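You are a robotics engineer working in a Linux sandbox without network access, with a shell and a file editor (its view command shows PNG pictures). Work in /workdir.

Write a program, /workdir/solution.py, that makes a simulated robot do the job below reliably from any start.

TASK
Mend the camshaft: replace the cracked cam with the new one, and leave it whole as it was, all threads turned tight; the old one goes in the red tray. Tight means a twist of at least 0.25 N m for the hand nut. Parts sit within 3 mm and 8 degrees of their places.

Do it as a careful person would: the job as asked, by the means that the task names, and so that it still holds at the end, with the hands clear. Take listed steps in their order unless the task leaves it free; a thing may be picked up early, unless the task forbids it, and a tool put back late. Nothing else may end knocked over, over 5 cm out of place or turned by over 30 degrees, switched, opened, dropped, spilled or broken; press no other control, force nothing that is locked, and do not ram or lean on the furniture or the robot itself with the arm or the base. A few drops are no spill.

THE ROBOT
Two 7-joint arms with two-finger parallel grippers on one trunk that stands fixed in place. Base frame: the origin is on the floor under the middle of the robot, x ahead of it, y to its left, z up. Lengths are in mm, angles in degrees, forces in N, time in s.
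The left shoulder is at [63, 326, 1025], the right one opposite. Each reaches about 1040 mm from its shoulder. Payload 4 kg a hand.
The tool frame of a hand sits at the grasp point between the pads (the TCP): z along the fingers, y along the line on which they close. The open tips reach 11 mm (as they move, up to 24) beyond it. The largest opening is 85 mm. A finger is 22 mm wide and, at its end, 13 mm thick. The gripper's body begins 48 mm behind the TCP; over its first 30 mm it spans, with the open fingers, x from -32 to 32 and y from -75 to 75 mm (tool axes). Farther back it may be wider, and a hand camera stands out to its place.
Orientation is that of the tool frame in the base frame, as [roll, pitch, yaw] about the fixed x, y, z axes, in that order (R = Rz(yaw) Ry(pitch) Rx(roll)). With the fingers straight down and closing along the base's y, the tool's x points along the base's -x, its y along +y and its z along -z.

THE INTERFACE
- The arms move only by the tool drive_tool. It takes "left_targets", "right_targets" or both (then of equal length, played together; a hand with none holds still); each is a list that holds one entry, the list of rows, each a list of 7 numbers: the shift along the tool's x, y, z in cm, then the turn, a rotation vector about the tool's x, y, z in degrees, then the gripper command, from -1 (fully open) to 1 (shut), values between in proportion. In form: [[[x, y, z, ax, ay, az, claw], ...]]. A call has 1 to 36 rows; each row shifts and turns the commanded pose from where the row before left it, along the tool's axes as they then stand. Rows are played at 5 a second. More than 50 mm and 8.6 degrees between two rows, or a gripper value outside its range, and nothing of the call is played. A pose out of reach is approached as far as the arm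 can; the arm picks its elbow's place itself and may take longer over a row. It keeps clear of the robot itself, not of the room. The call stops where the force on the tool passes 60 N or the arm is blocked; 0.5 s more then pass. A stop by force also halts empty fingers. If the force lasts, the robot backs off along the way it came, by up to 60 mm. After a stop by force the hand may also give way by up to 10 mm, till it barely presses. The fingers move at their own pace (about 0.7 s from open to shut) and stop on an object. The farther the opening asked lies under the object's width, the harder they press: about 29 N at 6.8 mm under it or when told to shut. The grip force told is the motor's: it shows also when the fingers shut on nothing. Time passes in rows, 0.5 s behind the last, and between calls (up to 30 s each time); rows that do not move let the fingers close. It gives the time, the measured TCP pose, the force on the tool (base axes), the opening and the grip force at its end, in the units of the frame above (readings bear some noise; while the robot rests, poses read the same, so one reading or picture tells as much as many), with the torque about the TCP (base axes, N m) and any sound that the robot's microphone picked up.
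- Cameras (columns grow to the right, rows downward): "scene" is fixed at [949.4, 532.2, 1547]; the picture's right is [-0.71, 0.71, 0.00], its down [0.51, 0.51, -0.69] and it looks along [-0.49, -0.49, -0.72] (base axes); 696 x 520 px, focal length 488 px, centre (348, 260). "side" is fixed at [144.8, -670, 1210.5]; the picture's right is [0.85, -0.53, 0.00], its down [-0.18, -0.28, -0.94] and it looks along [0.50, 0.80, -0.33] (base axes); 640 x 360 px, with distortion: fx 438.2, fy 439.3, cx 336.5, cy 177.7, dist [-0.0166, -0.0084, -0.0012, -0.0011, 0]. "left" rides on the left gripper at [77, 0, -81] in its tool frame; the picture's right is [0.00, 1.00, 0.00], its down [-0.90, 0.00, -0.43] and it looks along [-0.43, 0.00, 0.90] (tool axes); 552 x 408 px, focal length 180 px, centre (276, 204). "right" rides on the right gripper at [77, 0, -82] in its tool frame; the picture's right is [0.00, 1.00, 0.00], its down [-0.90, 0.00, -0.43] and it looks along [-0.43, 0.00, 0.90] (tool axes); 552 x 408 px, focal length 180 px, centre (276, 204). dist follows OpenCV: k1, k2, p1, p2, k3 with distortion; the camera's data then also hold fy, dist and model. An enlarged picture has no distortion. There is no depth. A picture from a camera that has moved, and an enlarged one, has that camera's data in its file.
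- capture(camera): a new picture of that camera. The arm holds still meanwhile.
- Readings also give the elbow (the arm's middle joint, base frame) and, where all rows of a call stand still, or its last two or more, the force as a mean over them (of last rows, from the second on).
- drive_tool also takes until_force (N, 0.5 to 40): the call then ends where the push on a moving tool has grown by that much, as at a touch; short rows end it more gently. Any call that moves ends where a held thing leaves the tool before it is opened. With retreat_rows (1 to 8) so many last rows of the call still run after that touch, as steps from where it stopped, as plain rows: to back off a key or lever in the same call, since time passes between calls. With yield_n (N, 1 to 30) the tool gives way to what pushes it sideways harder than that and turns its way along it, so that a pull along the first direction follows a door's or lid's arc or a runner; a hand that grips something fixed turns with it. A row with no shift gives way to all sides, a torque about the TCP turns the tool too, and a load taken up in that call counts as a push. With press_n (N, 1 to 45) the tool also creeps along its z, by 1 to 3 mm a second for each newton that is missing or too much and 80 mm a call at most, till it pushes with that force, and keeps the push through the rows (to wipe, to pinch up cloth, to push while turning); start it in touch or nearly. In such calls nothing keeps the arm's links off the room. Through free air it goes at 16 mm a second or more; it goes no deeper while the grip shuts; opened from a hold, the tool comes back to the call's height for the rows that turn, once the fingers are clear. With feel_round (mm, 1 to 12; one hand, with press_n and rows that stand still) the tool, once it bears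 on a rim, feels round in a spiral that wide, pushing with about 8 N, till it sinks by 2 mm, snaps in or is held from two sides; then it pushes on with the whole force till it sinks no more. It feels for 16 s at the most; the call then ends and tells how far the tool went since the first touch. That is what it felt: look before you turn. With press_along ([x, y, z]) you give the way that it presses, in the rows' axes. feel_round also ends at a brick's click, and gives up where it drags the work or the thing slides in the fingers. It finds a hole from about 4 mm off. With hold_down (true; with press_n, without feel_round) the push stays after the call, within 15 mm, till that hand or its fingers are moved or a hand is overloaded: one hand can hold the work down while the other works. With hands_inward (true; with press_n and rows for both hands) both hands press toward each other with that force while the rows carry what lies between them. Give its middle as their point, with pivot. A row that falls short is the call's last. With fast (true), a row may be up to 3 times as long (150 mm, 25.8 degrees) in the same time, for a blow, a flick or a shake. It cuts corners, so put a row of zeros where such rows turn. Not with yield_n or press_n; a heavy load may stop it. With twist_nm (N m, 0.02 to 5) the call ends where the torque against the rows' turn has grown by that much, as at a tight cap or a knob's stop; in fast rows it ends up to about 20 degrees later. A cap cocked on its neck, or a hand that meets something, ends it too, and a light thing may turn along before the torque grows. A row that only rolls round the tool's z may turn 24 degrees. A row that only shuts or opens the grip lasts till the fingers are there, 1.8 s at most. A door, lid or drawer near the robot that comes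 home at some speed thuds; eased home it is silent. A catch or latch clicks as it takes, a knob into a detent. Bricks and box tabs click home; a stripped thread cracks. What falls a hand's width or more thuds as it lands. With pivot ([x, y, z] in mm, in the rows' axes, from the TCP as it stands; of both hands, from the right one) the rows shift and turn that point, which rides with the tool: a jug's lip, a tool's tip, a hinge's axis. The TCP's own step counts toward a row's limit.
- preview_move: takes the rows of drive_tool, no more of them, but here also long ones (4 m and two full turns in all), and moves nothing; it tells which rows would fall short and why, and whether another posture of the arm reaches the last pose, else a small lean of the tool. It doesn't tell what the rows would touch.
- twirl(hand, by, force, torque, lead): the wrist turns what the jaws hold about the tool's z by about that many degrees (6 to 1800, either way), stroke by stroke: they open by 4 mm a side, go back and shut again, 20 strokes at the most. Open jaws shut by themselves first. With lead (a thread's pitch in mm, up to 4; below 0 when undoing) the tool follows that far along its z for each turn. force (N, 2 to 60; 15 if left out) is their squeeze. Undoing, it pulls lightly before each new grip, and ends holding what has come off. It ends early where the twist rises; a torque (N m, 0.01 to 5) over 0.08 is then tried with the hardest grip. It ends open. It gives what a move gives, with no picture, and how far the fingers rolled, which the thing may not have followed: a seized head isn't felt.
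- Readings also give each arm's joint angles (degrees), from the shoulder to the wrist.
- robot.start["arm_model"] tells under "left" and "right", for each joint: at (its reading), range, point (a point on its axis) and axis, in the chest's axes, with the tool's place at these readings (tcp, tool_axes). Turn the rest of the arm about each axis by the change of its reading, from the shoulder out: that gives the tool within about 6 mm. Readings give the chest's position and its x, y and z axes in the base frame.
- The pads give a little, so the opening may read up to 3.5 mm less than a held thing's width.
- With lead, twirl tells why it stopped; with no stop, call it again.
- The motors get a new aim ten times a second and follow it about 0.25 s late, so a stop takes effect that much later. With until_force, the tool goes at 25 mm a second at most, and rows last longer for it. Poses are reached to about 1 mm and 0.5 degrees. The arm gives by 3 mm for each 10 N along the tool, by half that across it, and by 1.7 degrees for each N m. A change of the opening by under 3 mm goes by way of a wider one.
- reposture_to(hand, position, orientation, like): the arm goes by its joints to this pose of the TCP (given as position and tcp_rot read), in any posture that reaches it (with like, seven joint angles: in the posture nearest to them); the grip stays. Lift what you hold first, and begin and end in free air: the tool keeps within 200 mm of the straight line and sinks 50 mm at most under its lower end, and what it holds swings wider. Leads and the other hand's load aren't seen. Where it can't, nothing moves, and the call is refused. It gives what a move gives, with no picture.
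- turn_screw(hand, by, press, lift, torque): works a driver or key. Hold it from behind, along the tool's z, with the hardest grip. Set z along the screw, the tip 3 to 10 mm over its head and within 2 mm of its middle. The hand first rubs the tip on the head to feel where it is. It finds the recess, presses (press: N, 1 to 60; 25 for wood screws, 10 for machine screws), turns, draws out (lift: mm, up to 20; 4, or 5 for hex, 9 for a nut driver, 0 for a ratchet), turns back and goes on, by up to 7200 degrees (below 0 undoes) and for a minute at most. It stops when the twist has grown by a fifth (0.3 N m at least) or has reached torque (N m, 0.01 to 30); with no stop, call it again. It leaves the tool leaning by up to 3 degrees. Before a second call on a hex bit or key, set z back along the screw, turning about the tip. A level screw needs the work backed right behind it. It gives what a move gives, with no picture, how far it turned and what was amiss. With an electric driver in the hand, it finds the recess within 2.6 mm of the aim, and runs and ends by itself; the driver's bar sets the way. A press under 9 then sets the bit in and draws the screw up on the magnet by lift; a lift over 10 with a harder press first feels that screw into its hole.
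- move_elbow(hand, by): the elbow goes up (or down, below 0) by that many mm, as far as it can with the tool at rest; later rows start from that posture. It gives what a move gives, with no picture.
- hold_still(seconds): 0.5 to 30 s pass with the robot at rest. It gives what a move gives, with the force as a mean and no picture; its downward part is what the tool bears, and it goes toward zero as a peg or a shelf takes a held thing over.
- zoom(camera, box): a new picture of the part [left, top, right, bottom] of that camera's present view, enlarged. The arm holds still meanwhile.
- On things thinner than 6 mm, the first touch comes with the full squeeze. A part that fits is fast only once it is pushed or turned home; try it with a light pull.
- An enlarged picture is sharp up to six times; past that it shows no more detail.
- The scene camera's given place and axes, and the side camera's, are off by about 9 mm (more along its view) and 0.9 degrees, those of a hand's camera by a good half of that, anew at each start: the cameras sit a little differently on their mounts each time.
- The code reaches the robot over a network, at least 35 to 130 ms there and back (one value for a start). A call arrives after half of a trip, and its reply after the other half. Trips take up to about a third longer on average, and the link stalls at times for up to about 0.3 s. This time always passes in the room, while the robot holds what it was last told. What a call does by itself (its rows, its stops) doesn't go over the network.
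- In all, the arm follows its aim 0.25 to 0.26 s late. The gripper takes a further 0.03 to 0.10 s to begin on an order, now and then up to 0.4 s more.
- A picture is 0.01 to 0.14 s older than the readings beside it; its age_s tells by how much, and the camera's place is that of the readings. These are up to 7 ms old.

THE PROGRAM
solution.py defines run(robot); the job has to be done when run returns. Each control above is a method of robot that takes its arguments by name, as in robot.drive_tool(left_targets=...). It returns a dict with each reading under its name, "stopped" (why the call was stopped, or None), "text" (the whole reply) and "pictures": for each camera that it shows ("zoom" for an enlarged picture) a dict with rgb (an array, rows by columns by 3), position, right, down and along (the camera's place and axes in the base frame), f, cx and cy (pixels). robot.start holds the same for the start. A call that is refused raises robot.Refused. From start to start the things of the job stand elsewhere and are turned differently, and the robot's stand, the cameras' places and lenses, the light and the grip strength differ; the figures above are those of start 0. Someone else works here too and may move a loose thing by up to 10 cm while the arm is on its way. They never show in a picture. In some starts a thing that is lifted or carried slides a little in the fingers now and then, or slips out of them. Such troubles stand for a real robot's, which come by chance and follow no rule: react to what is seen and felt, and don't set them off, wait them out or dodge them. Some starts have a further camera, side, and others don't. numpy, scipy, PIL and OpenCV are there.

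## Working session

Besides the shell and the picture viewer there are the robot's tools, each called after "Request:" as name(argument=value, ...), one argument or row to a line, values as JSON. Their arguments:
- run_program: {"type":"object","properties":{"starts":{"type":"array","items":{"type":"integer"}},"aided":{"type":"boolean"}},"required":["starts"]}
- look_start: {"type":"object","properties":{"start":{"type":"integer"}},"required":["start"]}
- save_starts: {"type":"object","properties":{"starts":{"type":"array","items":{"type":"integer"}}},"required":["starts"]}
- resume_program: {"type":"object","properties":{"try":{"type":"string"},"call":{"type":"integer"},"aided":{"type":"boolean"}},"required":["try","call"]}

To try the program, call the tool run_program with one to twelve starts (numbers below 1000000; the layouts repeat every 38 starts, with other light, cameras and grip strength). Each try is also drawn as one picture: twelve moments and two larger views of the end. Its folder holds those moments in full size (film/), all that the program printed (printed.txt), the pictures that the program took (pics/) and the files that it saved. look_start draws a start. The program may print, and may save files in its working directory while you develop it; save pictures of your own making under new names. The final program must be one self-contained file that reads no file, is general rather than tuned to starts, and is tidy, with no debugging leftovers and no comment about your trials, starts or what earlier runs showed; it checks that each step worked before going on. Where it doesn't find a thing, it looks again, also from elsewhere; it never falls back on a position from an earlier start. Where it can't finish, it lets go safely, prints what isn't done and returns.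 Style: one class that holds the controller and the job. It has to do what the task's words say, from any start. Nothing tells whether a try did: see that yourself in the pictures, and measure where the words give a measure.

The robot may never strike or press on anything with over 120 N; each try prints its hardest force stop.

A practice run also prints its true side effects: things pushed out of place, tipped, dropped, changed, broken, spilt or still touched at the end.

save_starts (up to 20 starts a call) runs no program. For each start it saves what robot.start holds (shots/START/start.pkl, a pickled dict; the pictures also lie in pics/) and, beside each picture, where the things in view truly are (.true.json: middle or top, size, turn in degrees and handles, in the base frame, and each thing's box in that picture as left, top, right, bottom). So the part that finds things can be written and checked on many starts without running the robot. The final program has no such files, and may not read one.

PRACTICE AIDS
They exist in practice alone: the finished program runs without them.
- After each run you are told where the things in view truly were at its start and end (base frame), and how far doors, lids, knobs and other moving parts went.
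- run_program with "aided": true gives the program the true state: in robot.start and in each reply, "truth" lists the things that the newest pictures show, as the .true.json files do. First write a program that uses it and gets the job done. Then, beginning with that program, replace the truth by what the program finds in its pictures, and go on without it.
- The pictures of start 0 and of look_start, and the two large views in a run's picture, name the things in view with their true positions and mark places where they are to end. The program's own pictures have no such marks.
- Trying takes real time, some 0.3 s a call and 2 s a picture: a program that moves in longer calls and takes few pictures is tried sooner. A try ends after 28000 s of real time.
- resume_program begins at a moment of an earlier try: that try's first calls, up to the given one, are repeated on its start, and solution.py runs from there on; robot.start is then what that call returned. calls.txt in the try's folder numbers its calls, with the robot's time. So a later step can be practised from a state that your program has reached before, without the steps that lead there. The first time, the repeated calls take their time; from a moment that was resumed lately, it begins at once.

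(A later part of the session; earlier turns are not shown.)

```bash
cd /workdir && cat src/c_survey.py src/d_plan.py
```

```text
    def look(self, point, size, hand=None):
        """An enlarged picture from a hand's camera of a patch of that size round a point."""
        hand = hand or self.hand
        height, width = self.first[hand]['rgb'].shape[:2]
        view = self.mounted(dict(self.first[hand], told=compose(self.pose(hand), self.lens[hand])),
                            self.mount.get(hand, np.zeros(6)))
        depth = max((point - view['eye']) @ view['axes'][:, 2], 20.0)
        half = np.clip(view['f'] * size / 2 / depth, height / 12, height / 2 - 1) * np.array([width / height, 1.0])
        middle = np.clip(self.project(view, point), half, [width, height] - half)
        box = np.round(np.r_[middle - half, middle + half]).astype(int).tolist()
        return self.view_of(self.robot.zoom(camera=hand, box=box)['pictures']['zoom'], hand)

    def find_fixture(self):
        """Find the plate from where the hands stand, else from a fan of other places."""
        views = list(self.first.values())
        for azimuth in (None, 0, 35, -35):
            if azimuth is not None:
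                for hand, side in zip(HANDS, (0, 0) if azimuth == 0 else (10, -10)):
                    lookout = self.shoulder[hand] + 400 * heading(azimuth + side) + 170 * UP
                    self.reposture(hand, (lookout, attitude(azimuth + side, 20)), False)
                views = [self.view_of(self.robot.capture(camera=c)['pictures'][c], c) for c in ('scene',) + HANDS]
            self.base = self.spot_plate(views)
            if self.base is not None:
                self.nose = bearing(self.chest[0] - self.base)
                return
        raise RuntimeError('the camshaft is nowhere to be seen')

    def calibrate(self, hand):
        """Look at the plate's bolts from several sides to fix the plate's pose and the camera's mounting."""
        outward = self.outward(hand, self.base)
        far = np.linalg.norm((self.base - self.shoulder[hand])[:2]) > 800
        goals = []
        for azimuth, tilt, roll in ((0, 0, 0), (30, 0, -45), (0, 14, 0), (-30, 0, 45), (0, -8, 70), (0, -8, -70)):
            rotation = attitude(outward + azimuth / (1 + far), tilt + (58 if far else 24)) @ turn(UP, roll)
            goals.append((self.base + (150 if far else 110) * UP - 145 * rotation[:, 2], rotation))
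        goals = [g for g in goals if self.posture(hand, g, far) is not None]
        if len(goals) < 3:
            raise RuntimeError(f'the {hand} hand cannot get a look at the plate')
        self.engage(hand, far, goals[:1])
        views, sightings = [], []
        for goal in goals:
            if self.in_reach(hand, self.route(goal)):
                self.travel(goal)
                views.append(self.look(self.base + 10 * UP, 200 if self.mount else 250))
                sightings += self.sight_bolts(views[-1])
                self.adjust(hand, sightings)
            if len(sightings) >= 13 and len(views) >= 4:
                break
        if len(sightings) < 8:
            raise RuntimeError(f'the {hand} camera does not show the bolts of the plate')
        views = [self.mounted(view, self.mount[hand]) for view in views]
        self.read_arrow(views)
        ring = self.base + contour(circle(100), 5.0)[0]
        colours = np.vstack([self.sample(view['rgb'], self.project(view, ring)) for view in views])
        self.tone[hand] = np.median(colours[colours.min(1) > 0.35 * colours.max()], axis=0) + 10.0
        self.fixture[hand] = self.base
        self.aim = {h: self.pose(h) for h in HANDS}

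    def sight_bolts(self, view):
        """The bolts in a picture, each as (view, place on the plate, pixel)."""
        pixels = self.bolts_in(view)
        spots = np.array([self.on_plane(view, p, self.table + BOLTS[0, 2]) for p in pixels]).reshape(-1, 3)
        if not self.mount:
            pairs = [(a, b) for a, b in itertools.combinations(spots, 2) if abs(np.linalg.norm(a - b) - 150) < 18]
            if not pairs:
                return []
            a, b = pairs[0]
            self.base = np.r_[(a + b)[:2] / 2, self.table]
            self.nose += wrap(bearing(a - b) - 45 - self.nose, 90)
        gaps = [np.linalg.norm(BOLTS @ turn(UP, self.nose).T + self.base - spot, axis=1) for spot in spots]
        return [(view, BOLTS[gap.argmin()], pixel) for pixel, gap in zip(pixels, gaps) if gap.min() < 22]

    def adjust(self, hand, sightings):
        """Least squares over the bolt sightings for the plate's pose and the camera's mounting error."""
        def misses(values):
            out = [(self.project(self.mounted(view, values[4:]), values[:3] + turn(UP, values[3]) @ bolt) - pixel)
                   * 300 / view['f'] / 0.15 for view, bolt, pixel in sightings]
            return np.concatenate(out + [values[4:] / [6, 6, 6, 0.6, 0.6, 0.6]])

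        if len(sightings) >= 2:
            values = least_squares(misses, np.r_[self.base, self.nose, self.mount.get(hand, np.zeros(6))]).x
            values = least_squares(misses, values, loss='cauchy', f_scale=2.0).x
            self.base, self.nose, self.mount[hand] = values[:3], float(values[3]), values[4:]

    def read_arrow(self, views):
        """Settle which side of the plate carries the yellow arrow, along which the noses lie."""
        patch = self.grid((52, 0), 8, 1.0, PLATE_TOP)
        masks = [self.tinted(view, 'yellow').astype(np.float32) for view in views]
        votes = [sum(self.sample(mask, self.project(view, self.base + patch @ turn(UP, self.nose + 90 * k).T)).mean()
                     for view, mask in zip(views, masks)) for k in range(4)]
        if max(votes) > 0.15:
            self.nose = wrap(self.nose + 90 * int(np.argmax(votes)))
        elif not self.fixture:
            raise RuntimeError('the arrow on the plate is not to be seen')

    def overlook(self, aside):
        """Pictures of the table from high above, that far to the left of the camshaft."""
        ahead, left = heading(self.nose + 180), heading(self.nose - 90)
        middle = self.base + aside * left
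        for hand in sorted(HANDS, key=lambda h: np.linalg.norm(self.shoulder[h] - middle)):
            for back in (150, 230):
                goal = (middle - back * ahead + 320 * UP, attitude(self.nose + 180, 22))
                if self.posture(hand, goal, False) is not None and self.engage(hand, False, [goal]):
                    self.travel(goal)
                    self.fingers(85)
                    return [self.look(middle + side * left + 30 * ahead, 520) for side in (-210, 210)]
        return []

    def survey(self):
        """Find the fixture, calibrate both hands on it, and chart the table with the tray and the new cam."""
        self.find_fixture()
        for hand in sorted(HANDS, key=lambda h: -np.linalg.norm(self.shoulder[h] - self.base)):
            if hand not in self.fixture:
                self.calibrate(hand)
        views = self.overlook(0)
        if not views:
            raise RuntimeError('neither hand can get a view of the table')
        self.map_table(views)
        self.tray = self.spot_tray(views)
        self.identify(self.spare, views)

    def sight(self, part, guess):
        """A close look at a part that lies about as guessed. Returns its pose and the quality of the fit."""
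        view = self.look(middle_of(part, guess), 125)
        pose, quality = self.fit_resting(view, part, guess, 10, 18)
        if part['where'] in (None, 'astray'):
            leaning = self.fit_leaning(view, part, guess)
            pose, quality = leaning if leaning[1] > quality + 0.06 else (pose, quality)
        return pose, quality * (self.has_colour(view, part, pose) and not self.taken(part, pose))

    def taken(self, part, pose):
        """Whether another part is known to fill this place."""
        gaps = [(pose[0] + part['height'] / 2 * pose[1][:, 2] - self.place_of(p)[0] - p['height'] / 2 * UP, p['height'])
                for p in self.parts if p is not part and p['where']]
        return any(np.linalg.norm(gap[:2]) < 22 and abs(gap[2]) < (height + 16) / 2 - 7 for gap, height in gaps)

    def note(self, part, pose, quality):
        """Note how a part was seen to lie: on its seat, in the tray, flat on the table, or astray."""
        level, yaw = pose[1][2, 2] > 0.99, bearing(pose[1][:, 0])
        above = pose[0][2] - self.table
        if quality < 0.38:
            part['where'] = None
        elif self.on_axis(pose[0]):
            seated = level and -5 < above - part['seat'] < (13 if part is self.nut else 5)
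            aligned = not part['keyed'] or abs(wrap(yaw - self.nose)) < 15
            part.update(where='shaft' if seated and aligned else 'astray', pose=pose)
        elif part is self.cracked and self.in_tray(middle_of(part, pose)):
            part.update(where='tray', pose=pose)
        elif level and abs(above) < 5 and self.ground(pose[0]) == self.table and part['where'] != 'astray':
            part.update(where='table', pose=(pose[0] - above * UP, turn(UP, yaw)))
        else:
            part.update(where='astray', pose=pose)

    def identify(self, part, views):
        """Take a closer look at what resembles the part in these pictures, and note where it is."""
        found = sorted((entry for view in views for entry in self.likely_places(view, part)), key=lambda entry: -entry[0])
        looked, best = [], (None, 0.0)
        for _, guess in found:
            middle = middle_of(part, guess)
            if not self.taken(part, guess) and all(np.linalg.norm(middle - other) > 14 for other in looked):
                looked.append(middle)
                best = max(best, self.sight(part, guess), key=lambda seen: seen[1])
            if best[1] > 0.58 or len(looked) == 8:
                break
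        if best[1] > 0.45:
            self.note(part, *best)
        return part['where'] is not None

    def search(self, part):
        """Look for a part from above, first where it was last."""
        last = 0.0 if part['pose'] is None else (part['pose'][0] - self.base) @ heading(self.nose - 90)
        for aside in (0.6 * last, 260, -260, 0):
            if self.identify(part, self.overlook(aside)):
                return
        raise RuntimeError(f"the {part['name']} is nowhere to be seen")

    def find_tray(self):
        for aside in (0, -260, 260):
            self.tray = self.spot_tray(self.overlook(aside))
            if self.tray:
                return
        raise RuntimeError('the red tray is nowhere to be seen')

    # ------------------------------------------------------------------ planning

    @staticmethod
    def grasp(part, position, style, azimuth):
        """Tool pose whose pads meet an upright part on its axis, with the finger tips at its grip height."""
        tilt, higher = style
        rotation, inset = attitude(azimuth, tilt), 11 * np.clip(tilt / 45, -1, 1)
        height = part['grip'] + higher + (11 - abs(inset)) * np.sin(np.radians(abs(tilt)))
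        return position + height * UP - rotation @ [-inset, 0, tip_reach(part['width'])], rotation

    def headroom(self, position):
        """How far a part rises from this place before it moves sideways."""
        return self.table + STUD_TOP + 14 - position[2] if self.on_axis(position) else TRAY_RIM + 12

    def strain(self, part, position, manner, azimuths):
        """Rough cost of grasps at a place from several azimuths: how far the arm twists and stretches."""
        hand, _, (tilt, higher) = manner
        off = np.abs(wrap(azimuths - self.outward(hand, position)))
        lean, angles = np.radians(tilt), np.radians(azimuths)
        along = np.column_stack([np.sin(lean) * np.cos(angles), np.sin(lean) * np.sin(angles), -np.cos(lean) + 0 * angles])
        reach = np.linalg.norm(position + (30 + self.headroom(position)) * UP - 330 * along - self.shoulder[hand], axis=1)
        allowed = not self.on_axis(position) or (tilt in part['tilts'] and not higher)
        possible = allowed & (reach < 740) & (off <= (140 if tilt < 30 else 105 - tilt))
        return np.where(possible, off / (90 - tilt) + np.maximum(reach - 630, 0) / 60, np.inf)

    def hindrance(self, part, position, manner, azimuth):
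        """Further cost of one grasp, from the gap round the open hand; infinite where the arm cannot take it."""
        hand, flipped, style = manner
        tool = self.grasp(part, position, style, azimuth)
        prisms = [p for p in self.obstacles(but=part) if p[0][2] > position[2] + part['grip'] + style[1] - 1]
        gap = self.clearance(self.hull(part['width'] + WIDE) @ tool[1].T + tool[0], prisms)
        lifts = (0, self.headroom(position), max(self.table + 170 - tool[0][2], 0))
        if gap < 3 or any(self.posture(hand, raised(tool, z), flipped) is None for z in lifts):
            return np.inf
        return max(11 - gap, 0) / 1.5

    def spots(self, part):
        """Places on the bare table, clear of everything else, as (cost, position), best first."""
        cells = self.cells[::3, ::3][self.room[::3, ::3] > 42]
        cells = cells[np.linalg.norm(cells - self.base, axis=1) < 460]
        costs = np.linalg.norm(cells - self.base, axis=1) / 90 + np.maximum(110 - self.charted(self.inland, cells), 0) / 35
        prisms, spots = self.obstacles(but=part), []
        for k in np.argsort(costs):
            position = np.r_[cells[k, :2], self.table]
            if (len(spots) < 36 and all(np.linalg.norm(position - other) > 50 for _, other in spots)
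                    and self.clearance(position[None] - 200 * UP, prisms, terrain=False) > 68 + part['lobe']):
                spots.append((costs[k], position))
        return spots

    def plans(self, part, where):
        """First legs of the cheapest ways to take a part somewhere, regrasping on the table where one grasp will not do.

        The search runs over places and yaws in steps of 10 degrees, and checks a grasp in full only once a way uses it.
        A leg is (hand, flipped wrist, style, azimuth at the start, kind of goal, pose there, azimuth there).
        """
        start = self.place_of(part)
        places = [(None, 0.0, start[0])] + [('table', *spot) for spot in self.spots(part)]
        if where == 'shaft':
            places.append((where, 0.0, self.seat_of(part)[0]))
        elif where == 'tray':
            places += [(where, abs(x) / 30, self.tray[0] + self.tray[1] @ [x, 0, TRAY_FLOOR]) for x in (0, -15, 15)]
        kinds, tolls, positions = (np.array(column) for column in zip(*places))
        manners = [(h, f, s) for h in HANDS for f in (False, True) for s in STYLES if s[0] >= 30 or not f]
        steps = np.arange(36)
        twists = steps[np.abs(wrap(10 * steps, 180)) <= 30] if part['keyed'] else steps
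        first = int(round((bearing(start[1][:, 0]) - self.nose) / 10)) % 36
        azimuths = np.tile(self.nose + 10.0 * steps, (len(places), 1))
        azimuths[0] += wrap(bearing(start[1][:, 0]) - azimuths[0, first])
        cost = np.array([[self.strain(part, p, m, a) for m in manners] for p, a in zip(positions, azimuths)])
        holding = (np.array([4 + STYLES[s] + 0.8 * (h != self.hand) + 1.5 * (f != (s[0] > 45)) for h, f, s in manners])[:, None]
                   + part['keyed'] * np.abs(wrap(10 * twists, 180)) / 50)
        askew = np.where((steps == 0) | (where != 'shaft'), 0.0, np.inf if part['keyed'] else 3.0)
        final = np.where(kinds == where, tolls, np.inf)[:, None] + askew
        checked = set()
        while True:
            to_go, levels = final, []
            for _ in range(3):
                put = cost[:, :, None] + to_go[:, None, (steps - twists[:, None]) % 36]
                take = cost[:, :, (steps + twists[:, None]) % 36] + (put.min((0, 3)) + holding)[..., None]
                to_go = np.minimum(final, np.where((kinds == 'table')[:, None], take.min((1, 2)) + tolls[:, None], np.inf))
                levels.insert(0, (take, put))
            if take[0, :, :, first].min() == np.inf:
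                return
            place, yaw, grasps = 0, first, []
            for take, put in levels:
                m, t = np.unravel_index(take[place, :, :, yaw].argmin(), holding.shape)
                goal, a = np.unravel_index(put[:, m, t].argmin(), azimuths.shape)
                grasps += [(place, m, (yaw + twists[t]) % 36), (goal, m, a)]
                place, yaw = goal, (a - twists[t]) % 36
                if final[place, yaw] < np.inf:
                    break
            for p, m, a in set(grasps) - checked:
                cost[p, m, a] += self.hindrance(part, positions[p], manners[m], azimuths[p, a])
            if checked.issuperset(grasps):
                (_, m, a), (goal, _, b) = grasps[:2]
                pose = (positions[goal], turn(UP, azimuths[goal, b] - azimuths[0, a]) @ start[1])
                yield *manners[m], azimuths[0, a], kinds[goal], pose, azimuths[goal, b]
                cost[0, m] += 2.0
                cost[goal, m] += 1.0
            checked.update(grasps)

    def awkwardness(self, part, tool, span):
        """Cost of a tool pose from the gaps round the open hand; infinite where it would touch something."""
        points = self.hull(span + NARROW) @ tool[1].T + tool[0]
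        prisms = self.obstacles(but=part)
        if points[:, 2].min() < self.table + 1.5 + TRAY_FLOOR * self.in_tray(tool[0]) or self.clearance(points, prisms) < 1.5:
            return np.inf
        gap = self.clearance(points, [p for p in prisms if p[0][2] > points[:, 2].min()])
        return max(12 - gap, 0) / 1.5 if gap > 3 else np.inf

    def stretch(self, hand, flipped, tool):
        """Cost of a tool pose for an arm: how far it twists and stretches; infinite where it cannot."""
        if any(self.posture(hand, raised(tool, z), flipped) is None for z in (0, 50)):
            return np.inf
        reach = np.linalg.norm(tool[0] - 310 * tool[1][:, 2] - self.shoulder[hand])
        return (abs(wrap(facing(tool[1]) - self.outward(hand, tool[0]))) / 70 + max(reach - 630, 0) / 60
                + 0.8 * (hand != self.hand) + 1.0 * (flipped != self.flipped(hand)))

    def rescues(self, part):
        """Ways to take a part that leans, lies on its side or is hemmed in, best first, with those tried before last.

        Each is (hand, flipped wrist, the part's pose, the tool's pose, width between the pads).
        """
        pose = part['pose']
        upturned = compose(pose, (part['height'] * UP, turn([1, 0, 0], 180)))
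        ends, tilts = [(pose, pose)], (-25, -15, -7, 0, 15, 30, 45, 55, 65)
        if pose[1][2, 2] < -0.7:
            ends, tilts = [(pose, upturned)], (-25, -30)
        elif pose[1][2, 2] < 0.7 and part is not self.nut:
            ends.append((upturned, upturned))
        sides = [(part['width'], 0.0, a) for a in range(0, 360, 15) if not part['keyed'] or abs(wrap(a, 180)) <= 30]
        sides += [(part['width'] + 2 * part['lobe'], part['lobe'], a) for a in (90, 270) if part['keyed']]
        grasps = []
        for (end, frame), tilt, higher, (span, along, azimuth) in itertools.product(ends, tilts, (0.0, 5.0), sides):
            tool = compose(frame, self.grasp(dict(part, width=span), along * heading(0), (tilt, higher), azimuth))
            if tool[1][2, 2] < -0.35 and abs(tool[1][2, 1]) < 0.45:
                again = sum(np.linalg.norm(rotvec(tool[1].T @ other)) < 40 for other in part['tried'])
                cost = abs(tilt - 15) / 40 + higher / 3 + along / 10 + 3 * abs(tool[1][2, 1]) + 3 * again
                grasps.append((cost + self.awkwardness(part, tool, span), end, tool, span))
        ways = []
        for cost, end, tool, span in sorted(grasps, key=lambda grasp: grasp[0]):
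            if cost < min([way[0] + 1.0 for way in ways] + [np.inf]):
                ways += [(cost + self.stretch(h, f, tool), h, f, end, tool, span) for h in HANDS for f in (False, True)]
        return [way[1:] for way in sorted(ways, key=lambda way: way[0]) if way[0] < np.inf]

    def berths(self):
        """Ways to set the held part down, best first, as (flipped wrist, pose): upright if the hand can, else on its side."""
        part, hand, axis = self.held, self.hand, self.hold[1][:, 2]
        tilt = np.degrees(np.arctan2(axis[0], -axis[2]))
        if not -45 < tilt < 85:
            tilt = wrap(tilt + 70, 180) + 20
        ways = []
        for (cost, spot), off in itertools.product(self.spots(part)[:16], (0, 30, -30)):
            goal = resting(part, attitude(self.outward(hand, spot) + off, tilt) @ self.hold[1], spot)
            tool = self.carrying(raised(goal, 4.0))
            cost += self.awkwardness(part, tool, self.span)
            if cost < min([way[0] + 1.0 for way in ways] + [np.inf]):
                ways += [(cost + self.stretch(hand, f, tool), f, goal) for f in (False, True)]
        return [way[1:] for way in sorted(ways, key=lambda way: way[0]) if way[0] < np.inf]
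```

```bash
cd /workdir && cat src/e_job.py; cat dev/dbg.py; cat dev/ed.py; cat dev/t10.py; cat dev/show.py
```

```text
    # ------------------------------------------------------------------ handling a part

    def carried(self):
        return compose(self.aim[self.hand], self.hold)

    def carrying(self, pose):
        """Tool pose that puts the held part at a pose."""
        return compose(pose, invert(self.hold))

    def regard(self):
        """See how the held part sits in the fingers. Returns False where it cannot be made out."""
        part, tool = self.held, self.pose(self.hand)
        guess = compose(tool, self.hold)
        pose, quality = self.fit_held(self.look(middle_of(part, guess), 105), part, guess, tool)
        if quality > 0.33:
            self.hold = compose(invert(tool), pose)
        return quality > 0.33

    def ease(self):
        """Give way to what pushes on the hand."""
        hand = self.hand
        for _ in range(3):
            self.call('hold_still', seconds=0.5)
            push = self.force(hand)
            if np.linalg.norm(push) < 3.0:
                break
            self.move((self.aim[hand][0] + np.clip(0.2 * push, -1.5, 1.5), self.aim[hand][1]))

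    def slide(self, foot):
        """Slide the held part along the shaft to that height, firmer where it rubs. Returns whether it got there."""
        for force in range(6, 19, 3):
            self.move(raised(self.aim[self.hand], foot - self.carried()[0][2]), stride=4.0, touch=force)
            if abs(foot - self.carried()[0][2]) < 2.5:
                return True
            self.ease()
        return False

    def bear_down(self, foot):
        """Lower the held part gently till it rests. Returns how far above the expected height that is."""
        touched = self.move(raised(self.aim[self.hand], foot - 9 - self.carried()[0][2]), stride=3.0, touch=4)
        return self.carried()[0][2] - foot if touched else -np.inf

    def let_go(self):
        """Open the fingers and rise clear of the part."""
        part, pose, self.held = self.held, self.carried(), None
        self.fingers(self.gape)
        self.rise(part, pose)

    def over(self, part, pose, tool):
        """The tool pose raised till the finger tips are clear of a part, and of the shaft if it sits on that."""
        top = middle_of(part, pose)[2] + max(part['height'] * abs(pose[1][2, 2]), part['width'] * np.hypot(*pose[1][2, :2])) / 2
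        clear = max(top, self.table + STUD_TOP * self.on_axis(pose[0])) + 25
        return raised(tool, max(clear - tool[0][2] - tip_reach(part['width']) * tool[1][2, 2], 0))

    def rise(self, part, pose):
        if self.move(self.over(part, pose, self.aim[self.hand]), stride=5.0, touch=15):
            raise RuntimeError('the hand caught on something on its way up')

    def pick(self, part, tool, span):
        """Take hold of a part and lift it clear. Returns False where it no longer lies as it did."""
        pose, origin = self.place_of(part), part['where']
        self.span, self.gape = span, span + (NARROW if origin == 'astray' else WIDE)
        self.fingers(self.gape)
        self.travel(self.over(part, pose, tool))
        if origin != 'shaft':
            self.note(part, *self.sight(part, pose))
            pose, tool = part['pose'], compose(part['pose'], compose(invert(pose), tool))
            if part['where'] != origin or (origin == 'astray' and self.awkwardness(part, raised(tool, 2.0), span) == np.inf):
                return False
            self.move(self.over(part, pose, tool))
        blocked = self.move(tool, stride=4.0, touch=7) and self.aim[self.hand][0][2] > tool[0][2] + 3.5
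        if not blocked and origin == 'shaft' and part is self.nut:
            self.undo(tool)
            pose = raised(pose, THREAD + 4)
        if blocked or abs(self.fingers(span - 12) - span) > 3.5:
            part.update(where=None, pose=pose)
            self.fingers(self.gape)
            self.rise(part, pose)
            raise RuntimeError(f"the fingers did not get hold of the {part['name']}")
        self.held, self.hold = part, compose(invert(self.pose(self.hand)), pose)
        part['where'] = 'hand'
        if self.on_axis(pose[0]):
            self.ease()
        self.lift()
        return True

    def lift(self):
        """Raise the held part off the shaft, or off the table and out from under the cams."""
        hand, foot = self.hand, self.carried()[0]
        if self.on_axis(foot):
            if not self.slide(max(self.table + STUD_TOP + 14, foot[2])):
                raise RuntimeError(f"the {self.held['name']} sticks on the shaft")
        elif foot[2] < self.table + 40:
            outward = middle_of(self.held, self.carried()) - self.base
            away = 85 - np.linalg.norm(outward[:2])
            if away > 0:
                self.move(raised(self.aim[hand], 5.0), stride=2.5, touch=8)
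                self.move((self.aim[hand][0] + away * heading(bearing(outward)), self.aim[hand][1]), stride=4.0, touch=8)
            self.move(raised(self.aim[hand], 25.0), stride=10.0)
        if self.held is self.nut:
            self.unwind(hand)

    def check_tray(self):
        """Make sure that the tray is still under the hand."""
        before, self.tray = self.tray, self.spot_tray([self.look(self.tray[0], 600)])
        if (self.tray is None or np.linalg.norm(self.tray[0] - before[0]) > 12
                or abs(wrap(bearing(self.tray[1][:, 0]) - bearing(before[1][:, 0]), 180)) > 12):
            raise RuntimeError('the tray is no longer where it was')

    def lay(self, goal, where):
        """Set the held part down on the table or in the tray."""
        part = self.held
        above = raised(goal, TRAY_RIM + 12 if where == 'tray' else 25)
        self.travel(self.carrying(above))
        if where == 'tray':
            self.check_tray()
        tolerance = 7 if self.regard() else 20
        self.move(self.carrying(above))
        if abs(self.bear_down(goal[0][2])) > tolerance:
            self.room[np.linalg.norm(self.cells - goal[0], axis=-1) < 50] = 0
            raise RuntimeError(f"the {part['name']} did not come to rest where it should")
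        part.update(where=where, pose=goal)
        self.let_go()
        self.note(part, *self.sight(part, goal))

    def mount_on(self, yaw):
        """Slide the held part down the shaft to its seat; the nut is screwed down."""
        part = self.held
        seat = (self.seat_of(part)[0], turn(UP, self.nose if part['keyed'] else yaw))
        above = raised(seat, self.headroom(seat[0]))
        rest = seat[0][2] + THREAD * (part is self.nut)
        self.travel(self.carrying(above))
        for _ in range(3):
            if not self.regard():
                raise RuntimeError(f"the {part['name']} cannot be made out in the fingers")
            self.move(self.carrying(above))
            if self.slide(rest + 3) and abs(self.bear_down(rest)) < 6:
                part['where'] = 'shaft'
                return self.tighten() if part is self.nut else self.let_go()
            self.lift()
        raise RuntimeError(f"the {part['name']} does not go down to its seat")

    # ------------------------------------------------------------------ the hand nut

    def twirl(self, by, torque):
        """Turn the nut between the fingers; returns the angle rolled and why it stopped."""
        hand = self.hand
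        reply = self.call('twirl', hand=hand, by=by, force=30, torque=torque, lead=np.sign(by) * PITCH)
        self.aim[hand] = self.pose(hand)
        self.claw[hand] = float(1 - 2 * self.now[hand + '_opening'] / 85)
        return reply['fingers rolled'], str(reply['stopped'] or '')

    def undo(self, tool):
        """Unscrew the nut from this grasp, till it is free in the fingers."""
        self.tight, turned = False, 0.0
        for _ in range(6):
            rolled, why = self.twirl(-720, 1.0)
            turned -= rolled
            if 'come off' in why:
                return
            self.fingers(self.gape)
            self.unwind(self.hand)
            self.move(raised(tool, min(turned / 360 * PITCH, THREAD)))
        self.nut.update(where=None, pose=self.seat_of(self.nut))
        raise RuntimeError('the hand nut does not come off')

    def tighten(self):
        """Screw the nut down from the top of its thread, till it takes the full torque at the bottom."""
        nut, hand, self.held = self.nut, self.hand, None
        self.fingers(self.gape)
        tool, travel = self.grasp(nut, self.seat_of(nut)[0], (0, 0.0), facing(self.aim[hand][1])), 0.0
        for _ in range(6):
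            self.move(raised(tool, max(THREAD - travel, 0)))
            rolled, why = self.twirl(720, TORQUE)
            travel += rolled / 360 * PITCH
            self.fingers(self.gape)
            self.unwind(hand)
            if 'torque asked' in why:
                self.tight = travel > 0.75 * THREAD
                break
        self.rise(nut, self.seat_of(nut))
        if not self.tight:
            raise RuntimeError('the hand nut did not come tight on its seat')

    # ------------------------------------------------------------------ the job

    def transfer(self, part, where):
        """Take a part to the table, the tray or the shaft; where one grasp cannot do that, a step toward it."""
        start = self.place_of(part)
        for hand, flipped, style, azimuth, kind, goal, there in itertools.islice(self.plans(part, where), 4):
            take, put = self.grasp(part, start[0], style, azimuth), self.grasp(part, goal[0], style, there)
            high = max(tool[0][2] + self.headroom(pose[0]) for tool, pose in ((take, start), (put, goal)))
            over = [raised(tool, high - tool[0][2]) for tool in (take, put)]
            if self.engage(hand, flipped, [over[0], take, *over, put]):
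                if not self.pick(part, take, part['width']):
                    return None
                return self.mount_on(bearing(goal[1][:, 0])) if kind == 'shaft' else self.lay(goal, kind)
        if part['where'] == 'table':
            part['where'] = 'astray'
        raise RuntimeError(f"neither hand can take the {part['name']} to the {where}")

    def rescue(self, part):
        """Pick up a part that lies awkwardly."""
        for hand, flipped, pose, tool, span in self.rescues(part)[:6]:
            if self.engage(hand, flipped, [self.over(part, pose, tool), tool]):
                part['pose'] = pose
                part['tried'].append(tool[1])
                return self.pick(part, tool, span)
        part['where'] = None
        raise RuntimeError(f"neither hand can get at the {part['name']}")

    def set_aside(self):
        """Put the held part down on a free place."""
        part = self.held
        self.lift()
        self.regard()
        for flipped, goal in self.berths()[:6]:
            if self.engage(self.hand, flipped, [self.carrying(raised(goal, 25)), self.carrying(goal)]):
                return self.lay(goal, 'table')
        raise RuntimeError(f"there is no place in reach for the {part['name']}")

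    def release(self):
        """Lower the held part onto whatever lies under it, and let go."""
        if self.held:
            self.bear_down(self.table)
            self.held['where'] = None
            self.let_go()

    def next_move(self):
        """The next part to handle and where it goes, or None when the job is done."""
        if self.cracked['where'] != 'tray':
            for part in (self.nut, self.bush, self.cam, self.spacer):
                if part['where'] == 'shaft':
                    return part, 'table'
            return self.cracked, 'tray'
        for part in (self.spare, self.spacer, self.cam, self.bush, self.nut):
            if part['where'] != 'shaft':
                return part, 'shaft'
        return None if self.tight else (self.nut, 'table')

    def step(self):
        """Do the next thing that the state of the work calls for."""
        lost, astray = ([part for part in self.parts if part['where'] == state] for state in (None, 'astray'))
        if self.inland is None:
            self.survey()
        elif self.held:
            self.set_aside()
        elif lost:
            self.search(lost[0])
        elif self.tray is None:
            self.find_tray()
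        elif astray and self.on_axis(astray[0]['pose'][0]):
            self.transfer(astray[0], 'table')
        elif astray:
            self.rescue(astray[0])
        else:
            self.transfer(*self.next_move())

    def attempt(self, action, *arguments):
        """Run one action; returns whether it went through."""
        try:
            action(*arguments)
        except (RuntimeError, ValueError, self.robot.Refused) as trouble:
            print(f'Setback: {trouble}')
            return False
        return True

    def report(self):
        if self.cracked['where'] != 'tray':
            print('Not done: the cracked cam is not in the tray.')
        for part in self.parts:
            if part is not self.cracked and part['where'] != 'shaft':
                print(f"Not done: the {part['name']} is not on the shaft.")
        if not self.tight:
            print('Not done: the hand nut is not tight.')
        if not self.next_move():
            print('Done: the new cam is in, the hand nut is tight and the cracked cam lies in the tray.')

    def run(self):
        failures = 0
        for _ in range(90):
            if not self.next_move() or failures == 5:
                break
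            failures = 0 if self.attempt(self.step) else failures + 1
        self.attempt(self.release)
        if self.base is not None:
            for hand in HANDS:
                self.attempt(self.withdraw, hand)
        self.report()


def run(robot):
    CamshaftRepair(robot).run()


import pickle as _pk, time as _tm, traceback as _tb
np.set_printoptions(precision=1, suppress=True, linewidth=200)
DROPS=0
class Dev(CamshaftRepair):
    LOG=[]; N=0; TRUTH=None; DROPPED=[]
    def say(s,*a):
        line=f"[{s.now['time']:.0f} #{s.N}] "+' '.join(str(x) for x in a)
        open('trace.txt','a').write(line+'\n')
    def snap(s):
        s.now.pop('pictures',None)
        return _pk.loads(_pk.dumps({k:v for k,v in s.__dict__.items() if k not in('robot','cells','room','inland','say','first')}))
    def step(s):
        s.LOG.append(('state',s.N,s.snap()))
        try: return super().step()
        except Exception as e:
            s.say('EXC',repr(e), '' if isinstance(e,RuntimeError) else _tb.format_exc()[-600:]); raise
    def attempt(s,f,*a):
        import io,contextlib
        with contextlib.redirect_stdout(io.StringIO()) as o: r=super().attempt(f,*a)
        if not r: s.SET=getattr(s,'SET',[])+[o.getvalue()[9:].strip()[:40]]
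        return r
    def call(s,control,**a):
        r=super().call(control,**a)
        if control=='twirl': s.say(control,a.get('by'),a['hand'],r.get('fingers rolled'),r['stopped'],np.array(r[a['hand']+'_position']),r[a['hand']+'_opening'],r.get('heard',''))
        elif control=='reposture_to': s.say(control,a['hand'],r['stopped'],r[a['hand']+'_joint angles'])
        elif control=='hold_still': s.say('  still',s.force(s.hand))
        elif r['stopped'] or 'heard' in r['text']: s.say('  stop',str(r['stopped']).replace('the force on the tool changed by as much as was asked','TOUCH').split('; the commanded')[0],np.array(r[s.hand+'_position']),r[s.hand+'_force'],r[s.hand+'_opening'],r.get('heard',''))
        return r
    def look(s,point,size,hand=None):
        z=s.robot.zoom
        class R:
            def zoom(_,**a):
                r=z(**a); Dev.TRUTH=r.get('truth'); return r
        keep,s.robot=s.robot,R()
        try: v=super().look(point,size,hand)
        finally: s.robot=keep
        Dev.VIEW=v; return v
    def calibrate(s,h):
        super().calibrate(h); s.say('cal',h,s.base,round(s.nose,1),s.mount[h],s.tone[h])
    def transfer(s,p,w):
        s.say('== transfer',p['name'],p['where'],'->',w,s.place_of(p)[0]-s.base,round(bearing(s.place_of(p)[1][:,0]))); return super().transfer(p,w)
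    def rescue(s,p):
        s.say('== rescue',p['name'],p['pose'][0]-s.base,'axis',p['pose'][1][:,2].round(2).tolist()); return super().rescue(p)
    def engage(s,h,f,g):
        r=super().engage(h,f,g); s.say('engage',h,f,r); return r
    def pick(s,p,t,w):
        s.say('pick',p['name'],'z',t[1][:,2].round(2).tolist(),'az',round(facing(t[1])),w); r=super().pick(p,t,w); s.say('picked',r,s.now[s.hand+'_opening'],s.now[s.hand+'_finger_force'],s.now[s.hand+'_joint angles']); return r
    def lay(s,g,w):
        s.say('lay',w,g[0]-s.base,round(bearing(g[1][:,0])),round(g[1][2,2],2)); return super().lay(g,w)
    def slide(s,f):
        r=super().slide(f); s.say('slide to',round(f-s.table,1),r,s.carried()[0]-s.base); return r
    def bear_down(s,f):
        r=super().bear_down(f); s.say('bear_down',round(f-s.table,1),'rests at',round(r,1)); return r
    def spot_tray(s,v):
        r=super().spot_tray(v); s.LOG.append(('tray',s.N,v,r)); s.say('tray',r and (r[0]-s.base,round(bearing(r[1][:,0])))); return r
    def fit_held(s,v,p,g,t):
        r=super().fit_held(v,p,g,t); s.LOG.append(('held',s.N,v,p['name'],g,t,r))
        s.say('fit_held',p['name'],'q',round(r[1],2),'shift',r[0][0]-g[0],'rot',rotvec(r[0][1]@g[1].T)); return r
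    def sight(s,p,g):
        r=super().sight(p,g); s.LOG.append(('rest',s.N,Dev.VIEW,p['name'],g,(p['where'],Dev.TRUTH),r))
        s.say('sight',p['name'],p['where'],'q',round(r[1],2),r[0][0]-s.base,'shift',r[0][0]-g[0],'axis',r[0][1][:,2].round(2).tolist()); return r
    def overlook(s,a):
        r=super().overlook(a); s.LOG.append(('over',s.N,r,Dev.TRUTH)); return r
    def travel(s,goal):
        if DROPS and s.held:
            rng=s.__dict__.setdefault('rng',np.random.default_rng(int(abs(s.base[0]*1e4))))
            name=s.held['name']; way=s.route(goal)
            legs=[k for k,(a,b) in enumerate(zip([s.aim[s.hand]]+way,way)) if np.linalg.norm((a[0]-b[0])[:2])>20 and compose(a,s.hold)[0][2]>s.table+100]
            if legs and len(Dev.DROPPED)<DROPS and Dev.DROPPED.count(name)<2 and rng.random()<(0.3 if 'cam' in name else 0.6):
                Dev.DROPPED.append(name)
                for p in way[:legs[0]]: s.move(p,stride=35.0)
                poses=s.path(s.hand,s.aim[s.hand],way[legs[0]],35.0,8.0,True); rows=s.rows(s.hand,poses)[:33]
                near=np.argsort([np.linalg.norm((p[0]-s.base)[:2]) for p in poses[:33]])
                k=int(near[int(rng.random()**2*len(near))]); claw=1-2*min(s.span+25,85)/85
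                rows=rows[:k+2]+[[0.]*7]
                for r in rows[max(k-1,0):]: r[6]=claw
                s.claw[s.hand]=claw
                s.call('drive_tool',**{s.hand+'_targets':[rows]}); s.aim[s.hand]=s.pose(s.hand)
                s.say('#### DROP',name,s.carried()[0]-s.base); s.check_hold('left the tool')
        return super().travel(goal)

class Count:
    def __init__(s,r): s.r=r; s.start=r.start; s.Refused=r.Refused
    def __getattr__(s,k):
        f=getattr(s.r,k)
        def g(**a):
            Dev.N+=1; return f(**a)
        return g

def finish(x):
    try: x.run()
    except Exception: x.say(_tb.format_exc()); print('CRASH',_tb.format_exc()[-150:])
    finally:
        print(getattr(x,'SET',[]))
        _pk.dump(dict(log=Dev.LOG,maps=(x.cells,x.room,x.inland),end=x.snap(),first=x.first),open('log.pkl','wb'))

def run(robot):
    finish(Dev(Count(robot)))
def sub(path, old, new, n=1):
    path='/workdir/src/'+path
    s=open(path).read(); assert s.count(old)>=1, (path, old); assert n is None or s.count(old)==n,(path,old,s.count(old)); open(path,'w').write(s.replace(old,new))
def block(path, start, end, new):
    path='/workdir/src/'+path
    s=open(path).read(); i=s.index(start); j=len(s) if end is None else s.index(end,i+1); open(path,'w').write(s[:i]+new+s[j:])
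import pickle,sys,time,numpy as np
sys.path.insert(0,'/workdir/dev')
from sol import *
np.set_printoptions(precision=1,suppress=True,linewidth=200)
def restore(D,st):
    x=CamshaftRepair.__new__(CamshaftRepair); x.__dict__.update(st); x.cells,x.room,x.inland=D['maps']
    for k in('cracked','spare','spacer','cam','bush','nut'):
        p=[q for q in x.parts if q['name']==getattr(x,k)['name']][0]; setattr(x,k,p)
        p.setdefault('lobe',12.2*p['keyed']); p.setdefault('tried',[])
    if x.held: x.held=[q for q in x.parts if q['name']==x.held['name']][0]
    return x
if __name__=='__main__':
  for run in sys.argv[1:]:
    D=pickle.load(open(f'/workdir/runs/{run}/log.pkl','rb')); L=D['log']
    x=restore(D,D['end']); x.fixture={}
    P={p['name']:p for p in x.parts}
    ov=[e for e in L if e[0]=='over'][0][2]
    tone=np.median(ov[0]['rgb'].reshape(-1,3),axis=0)+10.; x.tone={h:tone for h in HANDS}
    out=[];t=time.time()
    for e in L:
        if e[0]=='held':
            r=x.fit_held(e[2],P[e[3]],e[4],e[5])
        elif e[0]=='rest':
            r=x.fit_resting(e[2],P[e[3]],e[4],*e[5])
            if e[2]['camera']==ov[0]['camera'] and not x.has_colour(e[2],P[e[3]],r[0]): print('colour',e[1],e[3])
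        else: continue
        d=np.linalg.norm(r[0][0]-e[-1][0][0]); a=np.linalg.norm(rotvec(r[0][1]@e[-1][0][1].T))
        if d>0.5 or a>1 or abs(r[1]-e[-1][1])>0.04: print(run,e[0],e[1],e[3],round(d,1),round(a,1),round(r[1],2),round(e[-1][1],2))
    print(run,'fits',round(time.time()-t,1))
    states=[e for e in L if e[0]=='state']
    for e in L:
        if e[0]=='over':
            st=[s for s in states if s[1]<=e[1]][-1][2]
            y=restore(D,st if st['base'] is not None else states[1][2]); 
            y.tone=x.tone
            if st['base'] is None: y.spare['where']=None
            part=[p for p in y.parts if p['where'] is None][0]
            t=time.time(); f=sorted((c for v in e[2] for c in y.likely_places(v,part)),key=lambda c:-c[0])
            print('  ',part['name'],round(time.time()-t,1),len(f),[(round(s,2),(p[0]-y.base).round().tolist(),round(p[1][2,2])) for s,p in f if not y.taken(part,p)][:5])

import pickle,cv2,numpy as np,sys
sys.path.insert(0,'/workdir/dev')
from sol import *
SH={'cracked cam':CAM,'new cam':CAM,'upper cam':CAM,'spacer tube':SPACER,'bearing bush':BUSH,'hand nut':NUT}
def draw(v,name,pose,txt,w=400):
    x=CamshaftRepair.__new__(CamshaftRepair)
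    im=np.ascontiguousarray(v['rgb'][...,::-1]).copy()
    pts,_=x.edges(SH[name],pose,v['eye'],3.0)
    for p in x.project(v,pts@pose[1].T+pose[0]): cv2.circle(im,tuple(int(round(c)) for c in np.clip(p,-999,9999)),1,(0,255,0),-1)
    im=cv2.resize(im,(w,int(w*.74)),interpolation=cv2.INTER_AREA); cv2.putText(im,txt,(4,16),0,0.5,(0,255,255),1); return im
def mont(ims,n=4):
    while len(ims)%n: ims.append(ims[0]*0)
    cv2.imwrite('/workdir/dev/m.png',np.vstack([np.hstack(ims[k:k+n]) for k in range(0,len(ims),n)]))
if __name__=='__main__':
    ims=[]
    for a in sys.argv[1:]:
        run,*sel=a.split(':'); L=pickle.load(open(f'/workdir/runs/{run}/log.pkl','rb'))['log']
        for e in L:
            if e[0] in('held','rest') and (not sel or any(s==str(e[1]) or s==e[3].split()[0] for s in sel[0].split(','))):
                ims.append(draw(e[2],e[3],e[-1][0],f"{run[4:]} #{e[1]} {e[0]} {e[-1][1]:.2f}"))
    mont(ims)
```

```bash
cd /workdir && ls runs | tr '\n' ' '; echo; for s in 5 9; do d=$(ls -d runs/*012*_$s 2>/dev/null | head -1); echo $d; done; ls runs/$(ls runs | tail -1)
```

```text
003_start14 004_start0 005_start0 006_start0 007_start0 008_start0 009_start0 009_start10 009_start13 009_start14 009_start20 009_start3 009_start30 009_start32 009_start4 009_start6 010_start0 010_start10 010_start14 010_start3 011_start3 011_start38 011_start42 011_start44 011_start48 011_start52 012_start1 012_start11 012_start12 012_start15 012_start16 012_start2 012_start5 012_start7 012_start8 012_start9 


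calls.txt
film
film.png
log.pkl
pics
printed.txt
solution.py
trace.txt
```

```bash
cd /workdir && grep -n -E "DROP|twirl|EXC" runs/012_start5/trace.txt | head -40 | cut -c1-220; echo; head -30 runs/012_start12/trace.txt | cut -c1-200; echo; grep -n -B12 -m1 "cannot withdraw" runs/012_start7/trace.txt | cut -c1-220
```

```text
12:[180 #45] twirl -720 left -720.0 None [684.7  49.7 910.6] 62.0 
13:[257 #48] twirl -720 left -720.0 None [685.1  50.5 914.2] 61.6 
14:[335 #51] twirl -720 left -720.0 None [684.5  49.5 917.6] 61.8 
15:[347 #54] twirl -720 left -170.0 it has come off its thread and is still held [685.4  50.8 923. ] 41.9 
20:[358 #59] #### DROP hand nut [  1.3   1.9 167.3]
21:[359 #60] EXC RuntimeError('the hand nut slipped out of the fingers') 
27:[405 #71] twirl -720 left -52.0 the twist at the wrist rose to the torque asked for [685.4  49.8 906.5] 60.8 
28:[424 #74] twirl -720 left -53.0 the twist at the wrist rose to the torque asked for [684.7  50.5 907.5] 60.7 
29:[476 #77] twirl -720 left -264.0 the twist at the wrist rose to the torque asked for [684.5  49.7 909.4] 61.8 
30:[498 #80] twirl -720 left -53.0 the twist at the wrist rose to the torque asked for [685.8  49.7 908.3] 60.5 
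31:[518 #83] twirl -720 left -53.0 the twist at the wrist rose to the torque asked for [683.6  51.1 908.4] 60.8 
32:[537 #86] twirl -720 left -53.0 the twist at the wrist rose to the torque asked for [685.9  49.7 909. ] 61.0 
33:[540 #88] EXC RuntimeError('the hand nut does not come off') 
39:[584 #99] twirl -720 left -53.0 the twist at the wrist rose to the torque asked for [684.7  50.  908.4] 61.0 
40:[604 #102] twirl -720 left -53.0 the twist at the wrist rose to the torque asked for [685.5  49.9 907.4] 60.8 
41:[622 #105] twirl -720 left -26.0 the twist at the wrist rose to the torque asked for [685.1  50.3 906.6] 60.8 
42:[642 #108] twirl -720 left -53.0 the twist at the wrist rose to the torque asked for [685.3  50.1 907.2] 60.7 
43:[662 #111] twirl -720 left -53.0 the twist at the wrist rose to the torque asked for [684.9  50.4 908.1] 60.6 
44:[681 #114] twirl -720 left -53.0 the twist at the wrist rose to the torque asked for [685.3  50.2 908.6] 60.8 
45:[684 #116] EXC RuntimeError('the hand nut does not come off') 
51:[730 #127] twirl -720 left -53.0 the twist at the wrist rose to the torque asked for [685.1  50.2 906.5] 60.8 
52:[750 #130] twirl -720 left -53.0 the twist at the wrist rose to the torque asked for [684.7  50.7 907.9] 60.9 
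53:[769 #133] twirl -720 left -53.0 the twist at the wrist rose to the torque asked for [684.6  50.8 907.8] 60.9 
54:[789 #136] twirl -720 left -53.0 the twist at the wrist rose to the torque asked for [684.7  50.7 907.6] 60.8 
55:[810 #139] twirl -720 left -53.0 the twist at the wrist rose to the torque asked for [685.9  49.6 908.4] 60.8 
56:[829 #142] twirl -720 left -53.0 the twist at the wrist rose to the torque asked for [685.1  50.2 908.4] 61.6 
57:[832 #144] EXC RuntimeError('the hand nut does not come off') 
63:[878 #155] twirl -720 left -53.0 the twist at the wrist rose to the torque asked for [685.2  50.  907.2] 60.7 
64:[898 #158] twirl -720 left -53.0 the twist at the wrist rose to the torque asked for [684.8  50.2 906.6] 60.8 
65:[918 #161] twirl -720 left -53.0 the twist at the wrist rose to the torque asked for [684.5  50.2 907.3] 60.8 
66:[937 #164] twirl -720 left -53.0 the twist at the wrist rose to the torque asked for [683.9  51.  907.5] 60.6 
67:[988 #167] twirl -720 left -264.0 the twist at the wrist rose to the torque asked for [685.   49.8 909.2] 61.7 
68:[1011 #170] twirl -720 left -53.0 the twist at the wrist rose to the torque asked for [684.8  50.3 909.1] 60.8 
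69:[1014 #172] EXC RuntimeError('the hand nut does not come off') 
75:[1061 #183] twirl -720 left -53.0 the twist at the wrist rose to the torque asked for [684.   51.  906.6] 60.5 
76:[1081 #186] twirl -720 left -53.0 the twist at the wrist rose to the torque asked for [684.5  50.6 907.6] 61.0 
77:[1100 #189] twirl -720 left -53.0 the twist at the wrist rose to the torque asked for [684.6  50.5 907.3] 60.8 
78:[1120 #192] twirl -720 left -53.0 the twist at the wrist rose to the torque asked for [684.7  50.6 907.4] 60.7 
79:[1140 #195] twirl -720 left -52.0 the twist at the wrist rose to the torque asked for [685.1  50.2 907.7] 60.9 
80:[1159 #198] twirl -720 left -53.0 the twist at the wrist rose to the torque asked for [685.3  50.2 908.5] 61.2 

[10 #4] engage left False True
[42 #20] EXC RuntimeError('the left camera does not show the bolts of the plate') 
[42 #21] engage left False True
[65 #34] cal left [534.9 -48.9 740. ] 179.7 [-0.6  1.4 -3.5 -0.4 -0.3  0.3] [146. 143. 138.]
[72 #37] engage right False True
[93 #50] cal right [534.7 -50.4 741.1] -179.8 [ 4.2  0.4 -6.2  0.1 -0.1 -0.2] [154. 156. 151.]
[93 #51] engage right False True
[98 #55] tray (array([  16., -232.,    0.]), 117)
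[98 #56] sight new cam None q 0.73 [-23.9 145.    0. ] shift [0.1 1.  0. ] axis [-0.0, -0.0, 1.0]
[98 #56] == transfer hand nut shaft -> table [  0.   0. 138.] -180
[98 #57] engage right False True
[98 #57] pick hand nut z [0.0, 0.0, -1.0] az 30 42.0
[187 #61] twirl -720 right -720.0 None [534.8 -49.9 910.6] 61.9 
[257 #65] twirl -720 right -720.0 None [534.9 -49.8 915.3] 61.9 
[327 #69] twirl -720 right -720.0 None [535.1 -49.7 917.4] 61.9 
[345 #73] twirl -720 right -190.0 it has come off its thread and is still held [534.8 -50.5 922.4] 42.0 
[348 #75]   still [ 0.  -0.2 -0.6]
[350 #76] slide to 168.0 True [  0.1   0.3 168.3]
[354 #77] picked True 42.0 28.3 [24.2, 38.1, -11.9, 72.6, 8.1, 69.9, 19.2]
[354 #77] lay table [ 120. -108.    0.] 170 1.0
[367 #81] fit_held hand nut q 0.82 shift [ 0.5 -0.1 -0.2] rot [-0.  0.  0.]
[373 #83]   stop stopped in row 12 (right hand): TOUCH [ 654.6 -157.9  771.2] [-0.4, 0.0, 0.0] 42.0 
[373 #83] bear_down 0.0 rests at -0.3
[377 #86] sight hand nut table q 0.72 [ 120.5 -107.2    0. ] shift [0.5 0.8 0. ] axis [-0.0, -0.0, 1.0]
[377 #86] == transfer bearing bush shaft -> table [  0.   0. 122.] -180
[377 #87] engage right False True
[377 #87] pick bearing bush z [0.38, 0.32, -0.87] az 40 36.0
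[398 #94]   still [0.1 0.  0.3]
[402 #95] slide to 168.0 True [ -0.    0.1 167.7]
[402 #95] picked True 35.2 29.1 [9.1, 24.6, -23.5, 108.9, 11.0, 19.1, 2.6]

59-[457 #114] sight spacer tube None q 0.0 [-15.3 111.   -0. ] shift [-7.3 -9.  -0. ] axis [0.0, 0.0, 1.0]
60-[457 #115] sight spacer tube None q 0.65 [ 210.4 -326.7   15. ] shift [-12.5 -15.4   0. ] axis [-0.58, 0.81, 0.0]
61-[457 #115] == rescue spacer tube [ 210.4 -326.7   15. ] axis [-0.58, 0.81, 0.0]
62-[457 #116] engage right False True
63-[457 #116] pick spacer tube z [0.33, -0.47, -0.82] az 126 30.0
64-[480 #118] EXC RuntimeError('the right hand fell short of its aim') 
65-[480 #118] == rescue spacer tube [ 210.4 -326.7   15. ] axis [-0.58, 0.81, 0.0]
66-[480 #119] engage right False True
67-[480 #119] pick spacer tube z [0.33, -0.47, -0.82] az 126 30.0
68-[485 #122] sight spacer tube astray q 0.64 [ 209.8 -326.5   15.1] shift [-0.7  0.2  0.1] axis [-0.58, 0.82, 0.0]
69-[495 #126] picked True 30.3 36.9 [24.6, 81.2, 63.7, 31.3, -33.3, 64.2, 120.6]
70-[497 #128] fit_held spacer tube q 0.6 shift [ 0.4 -0.1  0.2] rot [-0.2 -0.1  1.4]
71:[502 #132] EXC RuntimeError('the right hand cannot withdraw') 
```

```bash
cd /workdir && ls runs/012_start12/pics | head -30 | tr '\n' ' '; sed -n 1,36p runs/012_start12/calls.txt | cut -c1-160; sed -n 114,134p runs/012_start7/calls.txt | cut -c1-260
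```

```text
000_left.json 000_left.png 000_right.json 000_right.png 000_scene.json 000_scene.png 000_side.json 000_side.png 009_zoom.json 009_zoom.png 012_zoom.json 012_zoom.png 018_zoom.json 018_zoom.png 021_zoom.json 021_zoom.png 025_zoom.json 025_zoom.png 030_zoom.json 030_zoom.png 033_zoom.json 033_zoom.png 039_zoom.json 039_zoom.png 042_zoom.json 042_zoom.png 049_zoom.json 049_zoom.png 053_zoom.json 053_zoom.png 1 0.9 s preview_move
2 8.7 s drive_tool
3 10.3 s drive_tool
4 10.5 s preview_move
5 10.7 s preview_move
6 18.1 s drive_tool
7 18.2 s zoom
8 18.5 s preview_move
9 23.1 s drive_tool
10 23.3 s zoom
11 23.5 s preview_move
12 31.4 s drive_tool
13 32.2 s drive_tool
14 32.4 s zoom
15 32.6 s preview_move
16 34.5 s drive_tool
17 34.6 s zoom
18 34.9 s preview_move
19 42.5 s drive_tool
20 42.6 s zoom
21 43.8 s preview_move
22 43.9 s preview_move
23 48.8 s drive_tool
24 48.9 s zoom
25 49.2 s preview_move
26 53.8 s drive_tool
27 54.0 s zoom
28 54.3 s preview_move
29 62.1 s drive_tool
30 63.0 s drive_tool
31 63.1 s zoom
32 63.4 s preview_move
33 65.2 s drive_tool
34 65.3 s zoom
35 65.7 s preview_move
36 72.2 s drive_tool
114 470.6 s zoom
115 471.1 s zoom
116 472.5 s preview_move
117 474.1 s drive_tool
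118 479.9 s drive_tool
119 480.4 s preview_move
120 481.6 s drive_tool
121 485.3 s drive_tool
122 485.4 s zoom
123 487.9 s drive_tool
124 491.5 s drive_tool
125 492.9 s drive_tool
126 494.9 s drive_tool
127 496.9 s drive_tool
128 496.9 s zoom
129 498.9 s preview_move
130 501.6 s drive_tool
131 501.7 s preview_move
132 501.8 s zoom
133 504.0 s preview_move
134 504.2 s zoom
```

```bash
cd /workdir && python3 - <<'E'
import cv2,numpy as np,glob
fs=sorted(glob.glob('runs/012_start12/pics/0[0-3]*_zoom.png'))[:8]
ims=[cv2.resize(cv2.imread(f),(368,272),interpolation=cv2.INTER_AREA) for f in fs]
for im,f in zip(ims,fs): cv2.putText(im,f[-12:-9],(4,16),0,0.5,(0,255,255),1)
cv2.imwrite('dev/m.png',np.vstack([np.hstack(ims[:4]),np.hstack(ims[4:8])]))
print(fs)
E
```

```text
['runs/012_start12/pics/009_zoom.png', 'runs/012_start12/pics/012_zoom.png', 'runs/012_start12/pics/018_zoom.png', 'runs/012_start12/pics/021_zoom.png', 'runs/012_start12/pics/025_zoom.png', 'runs/012_start12/pics/030_zoom.png', 'runs/012_start12/pics/033_zoom.png', 'runs/012_start12/pics/039_zoom.png']
```

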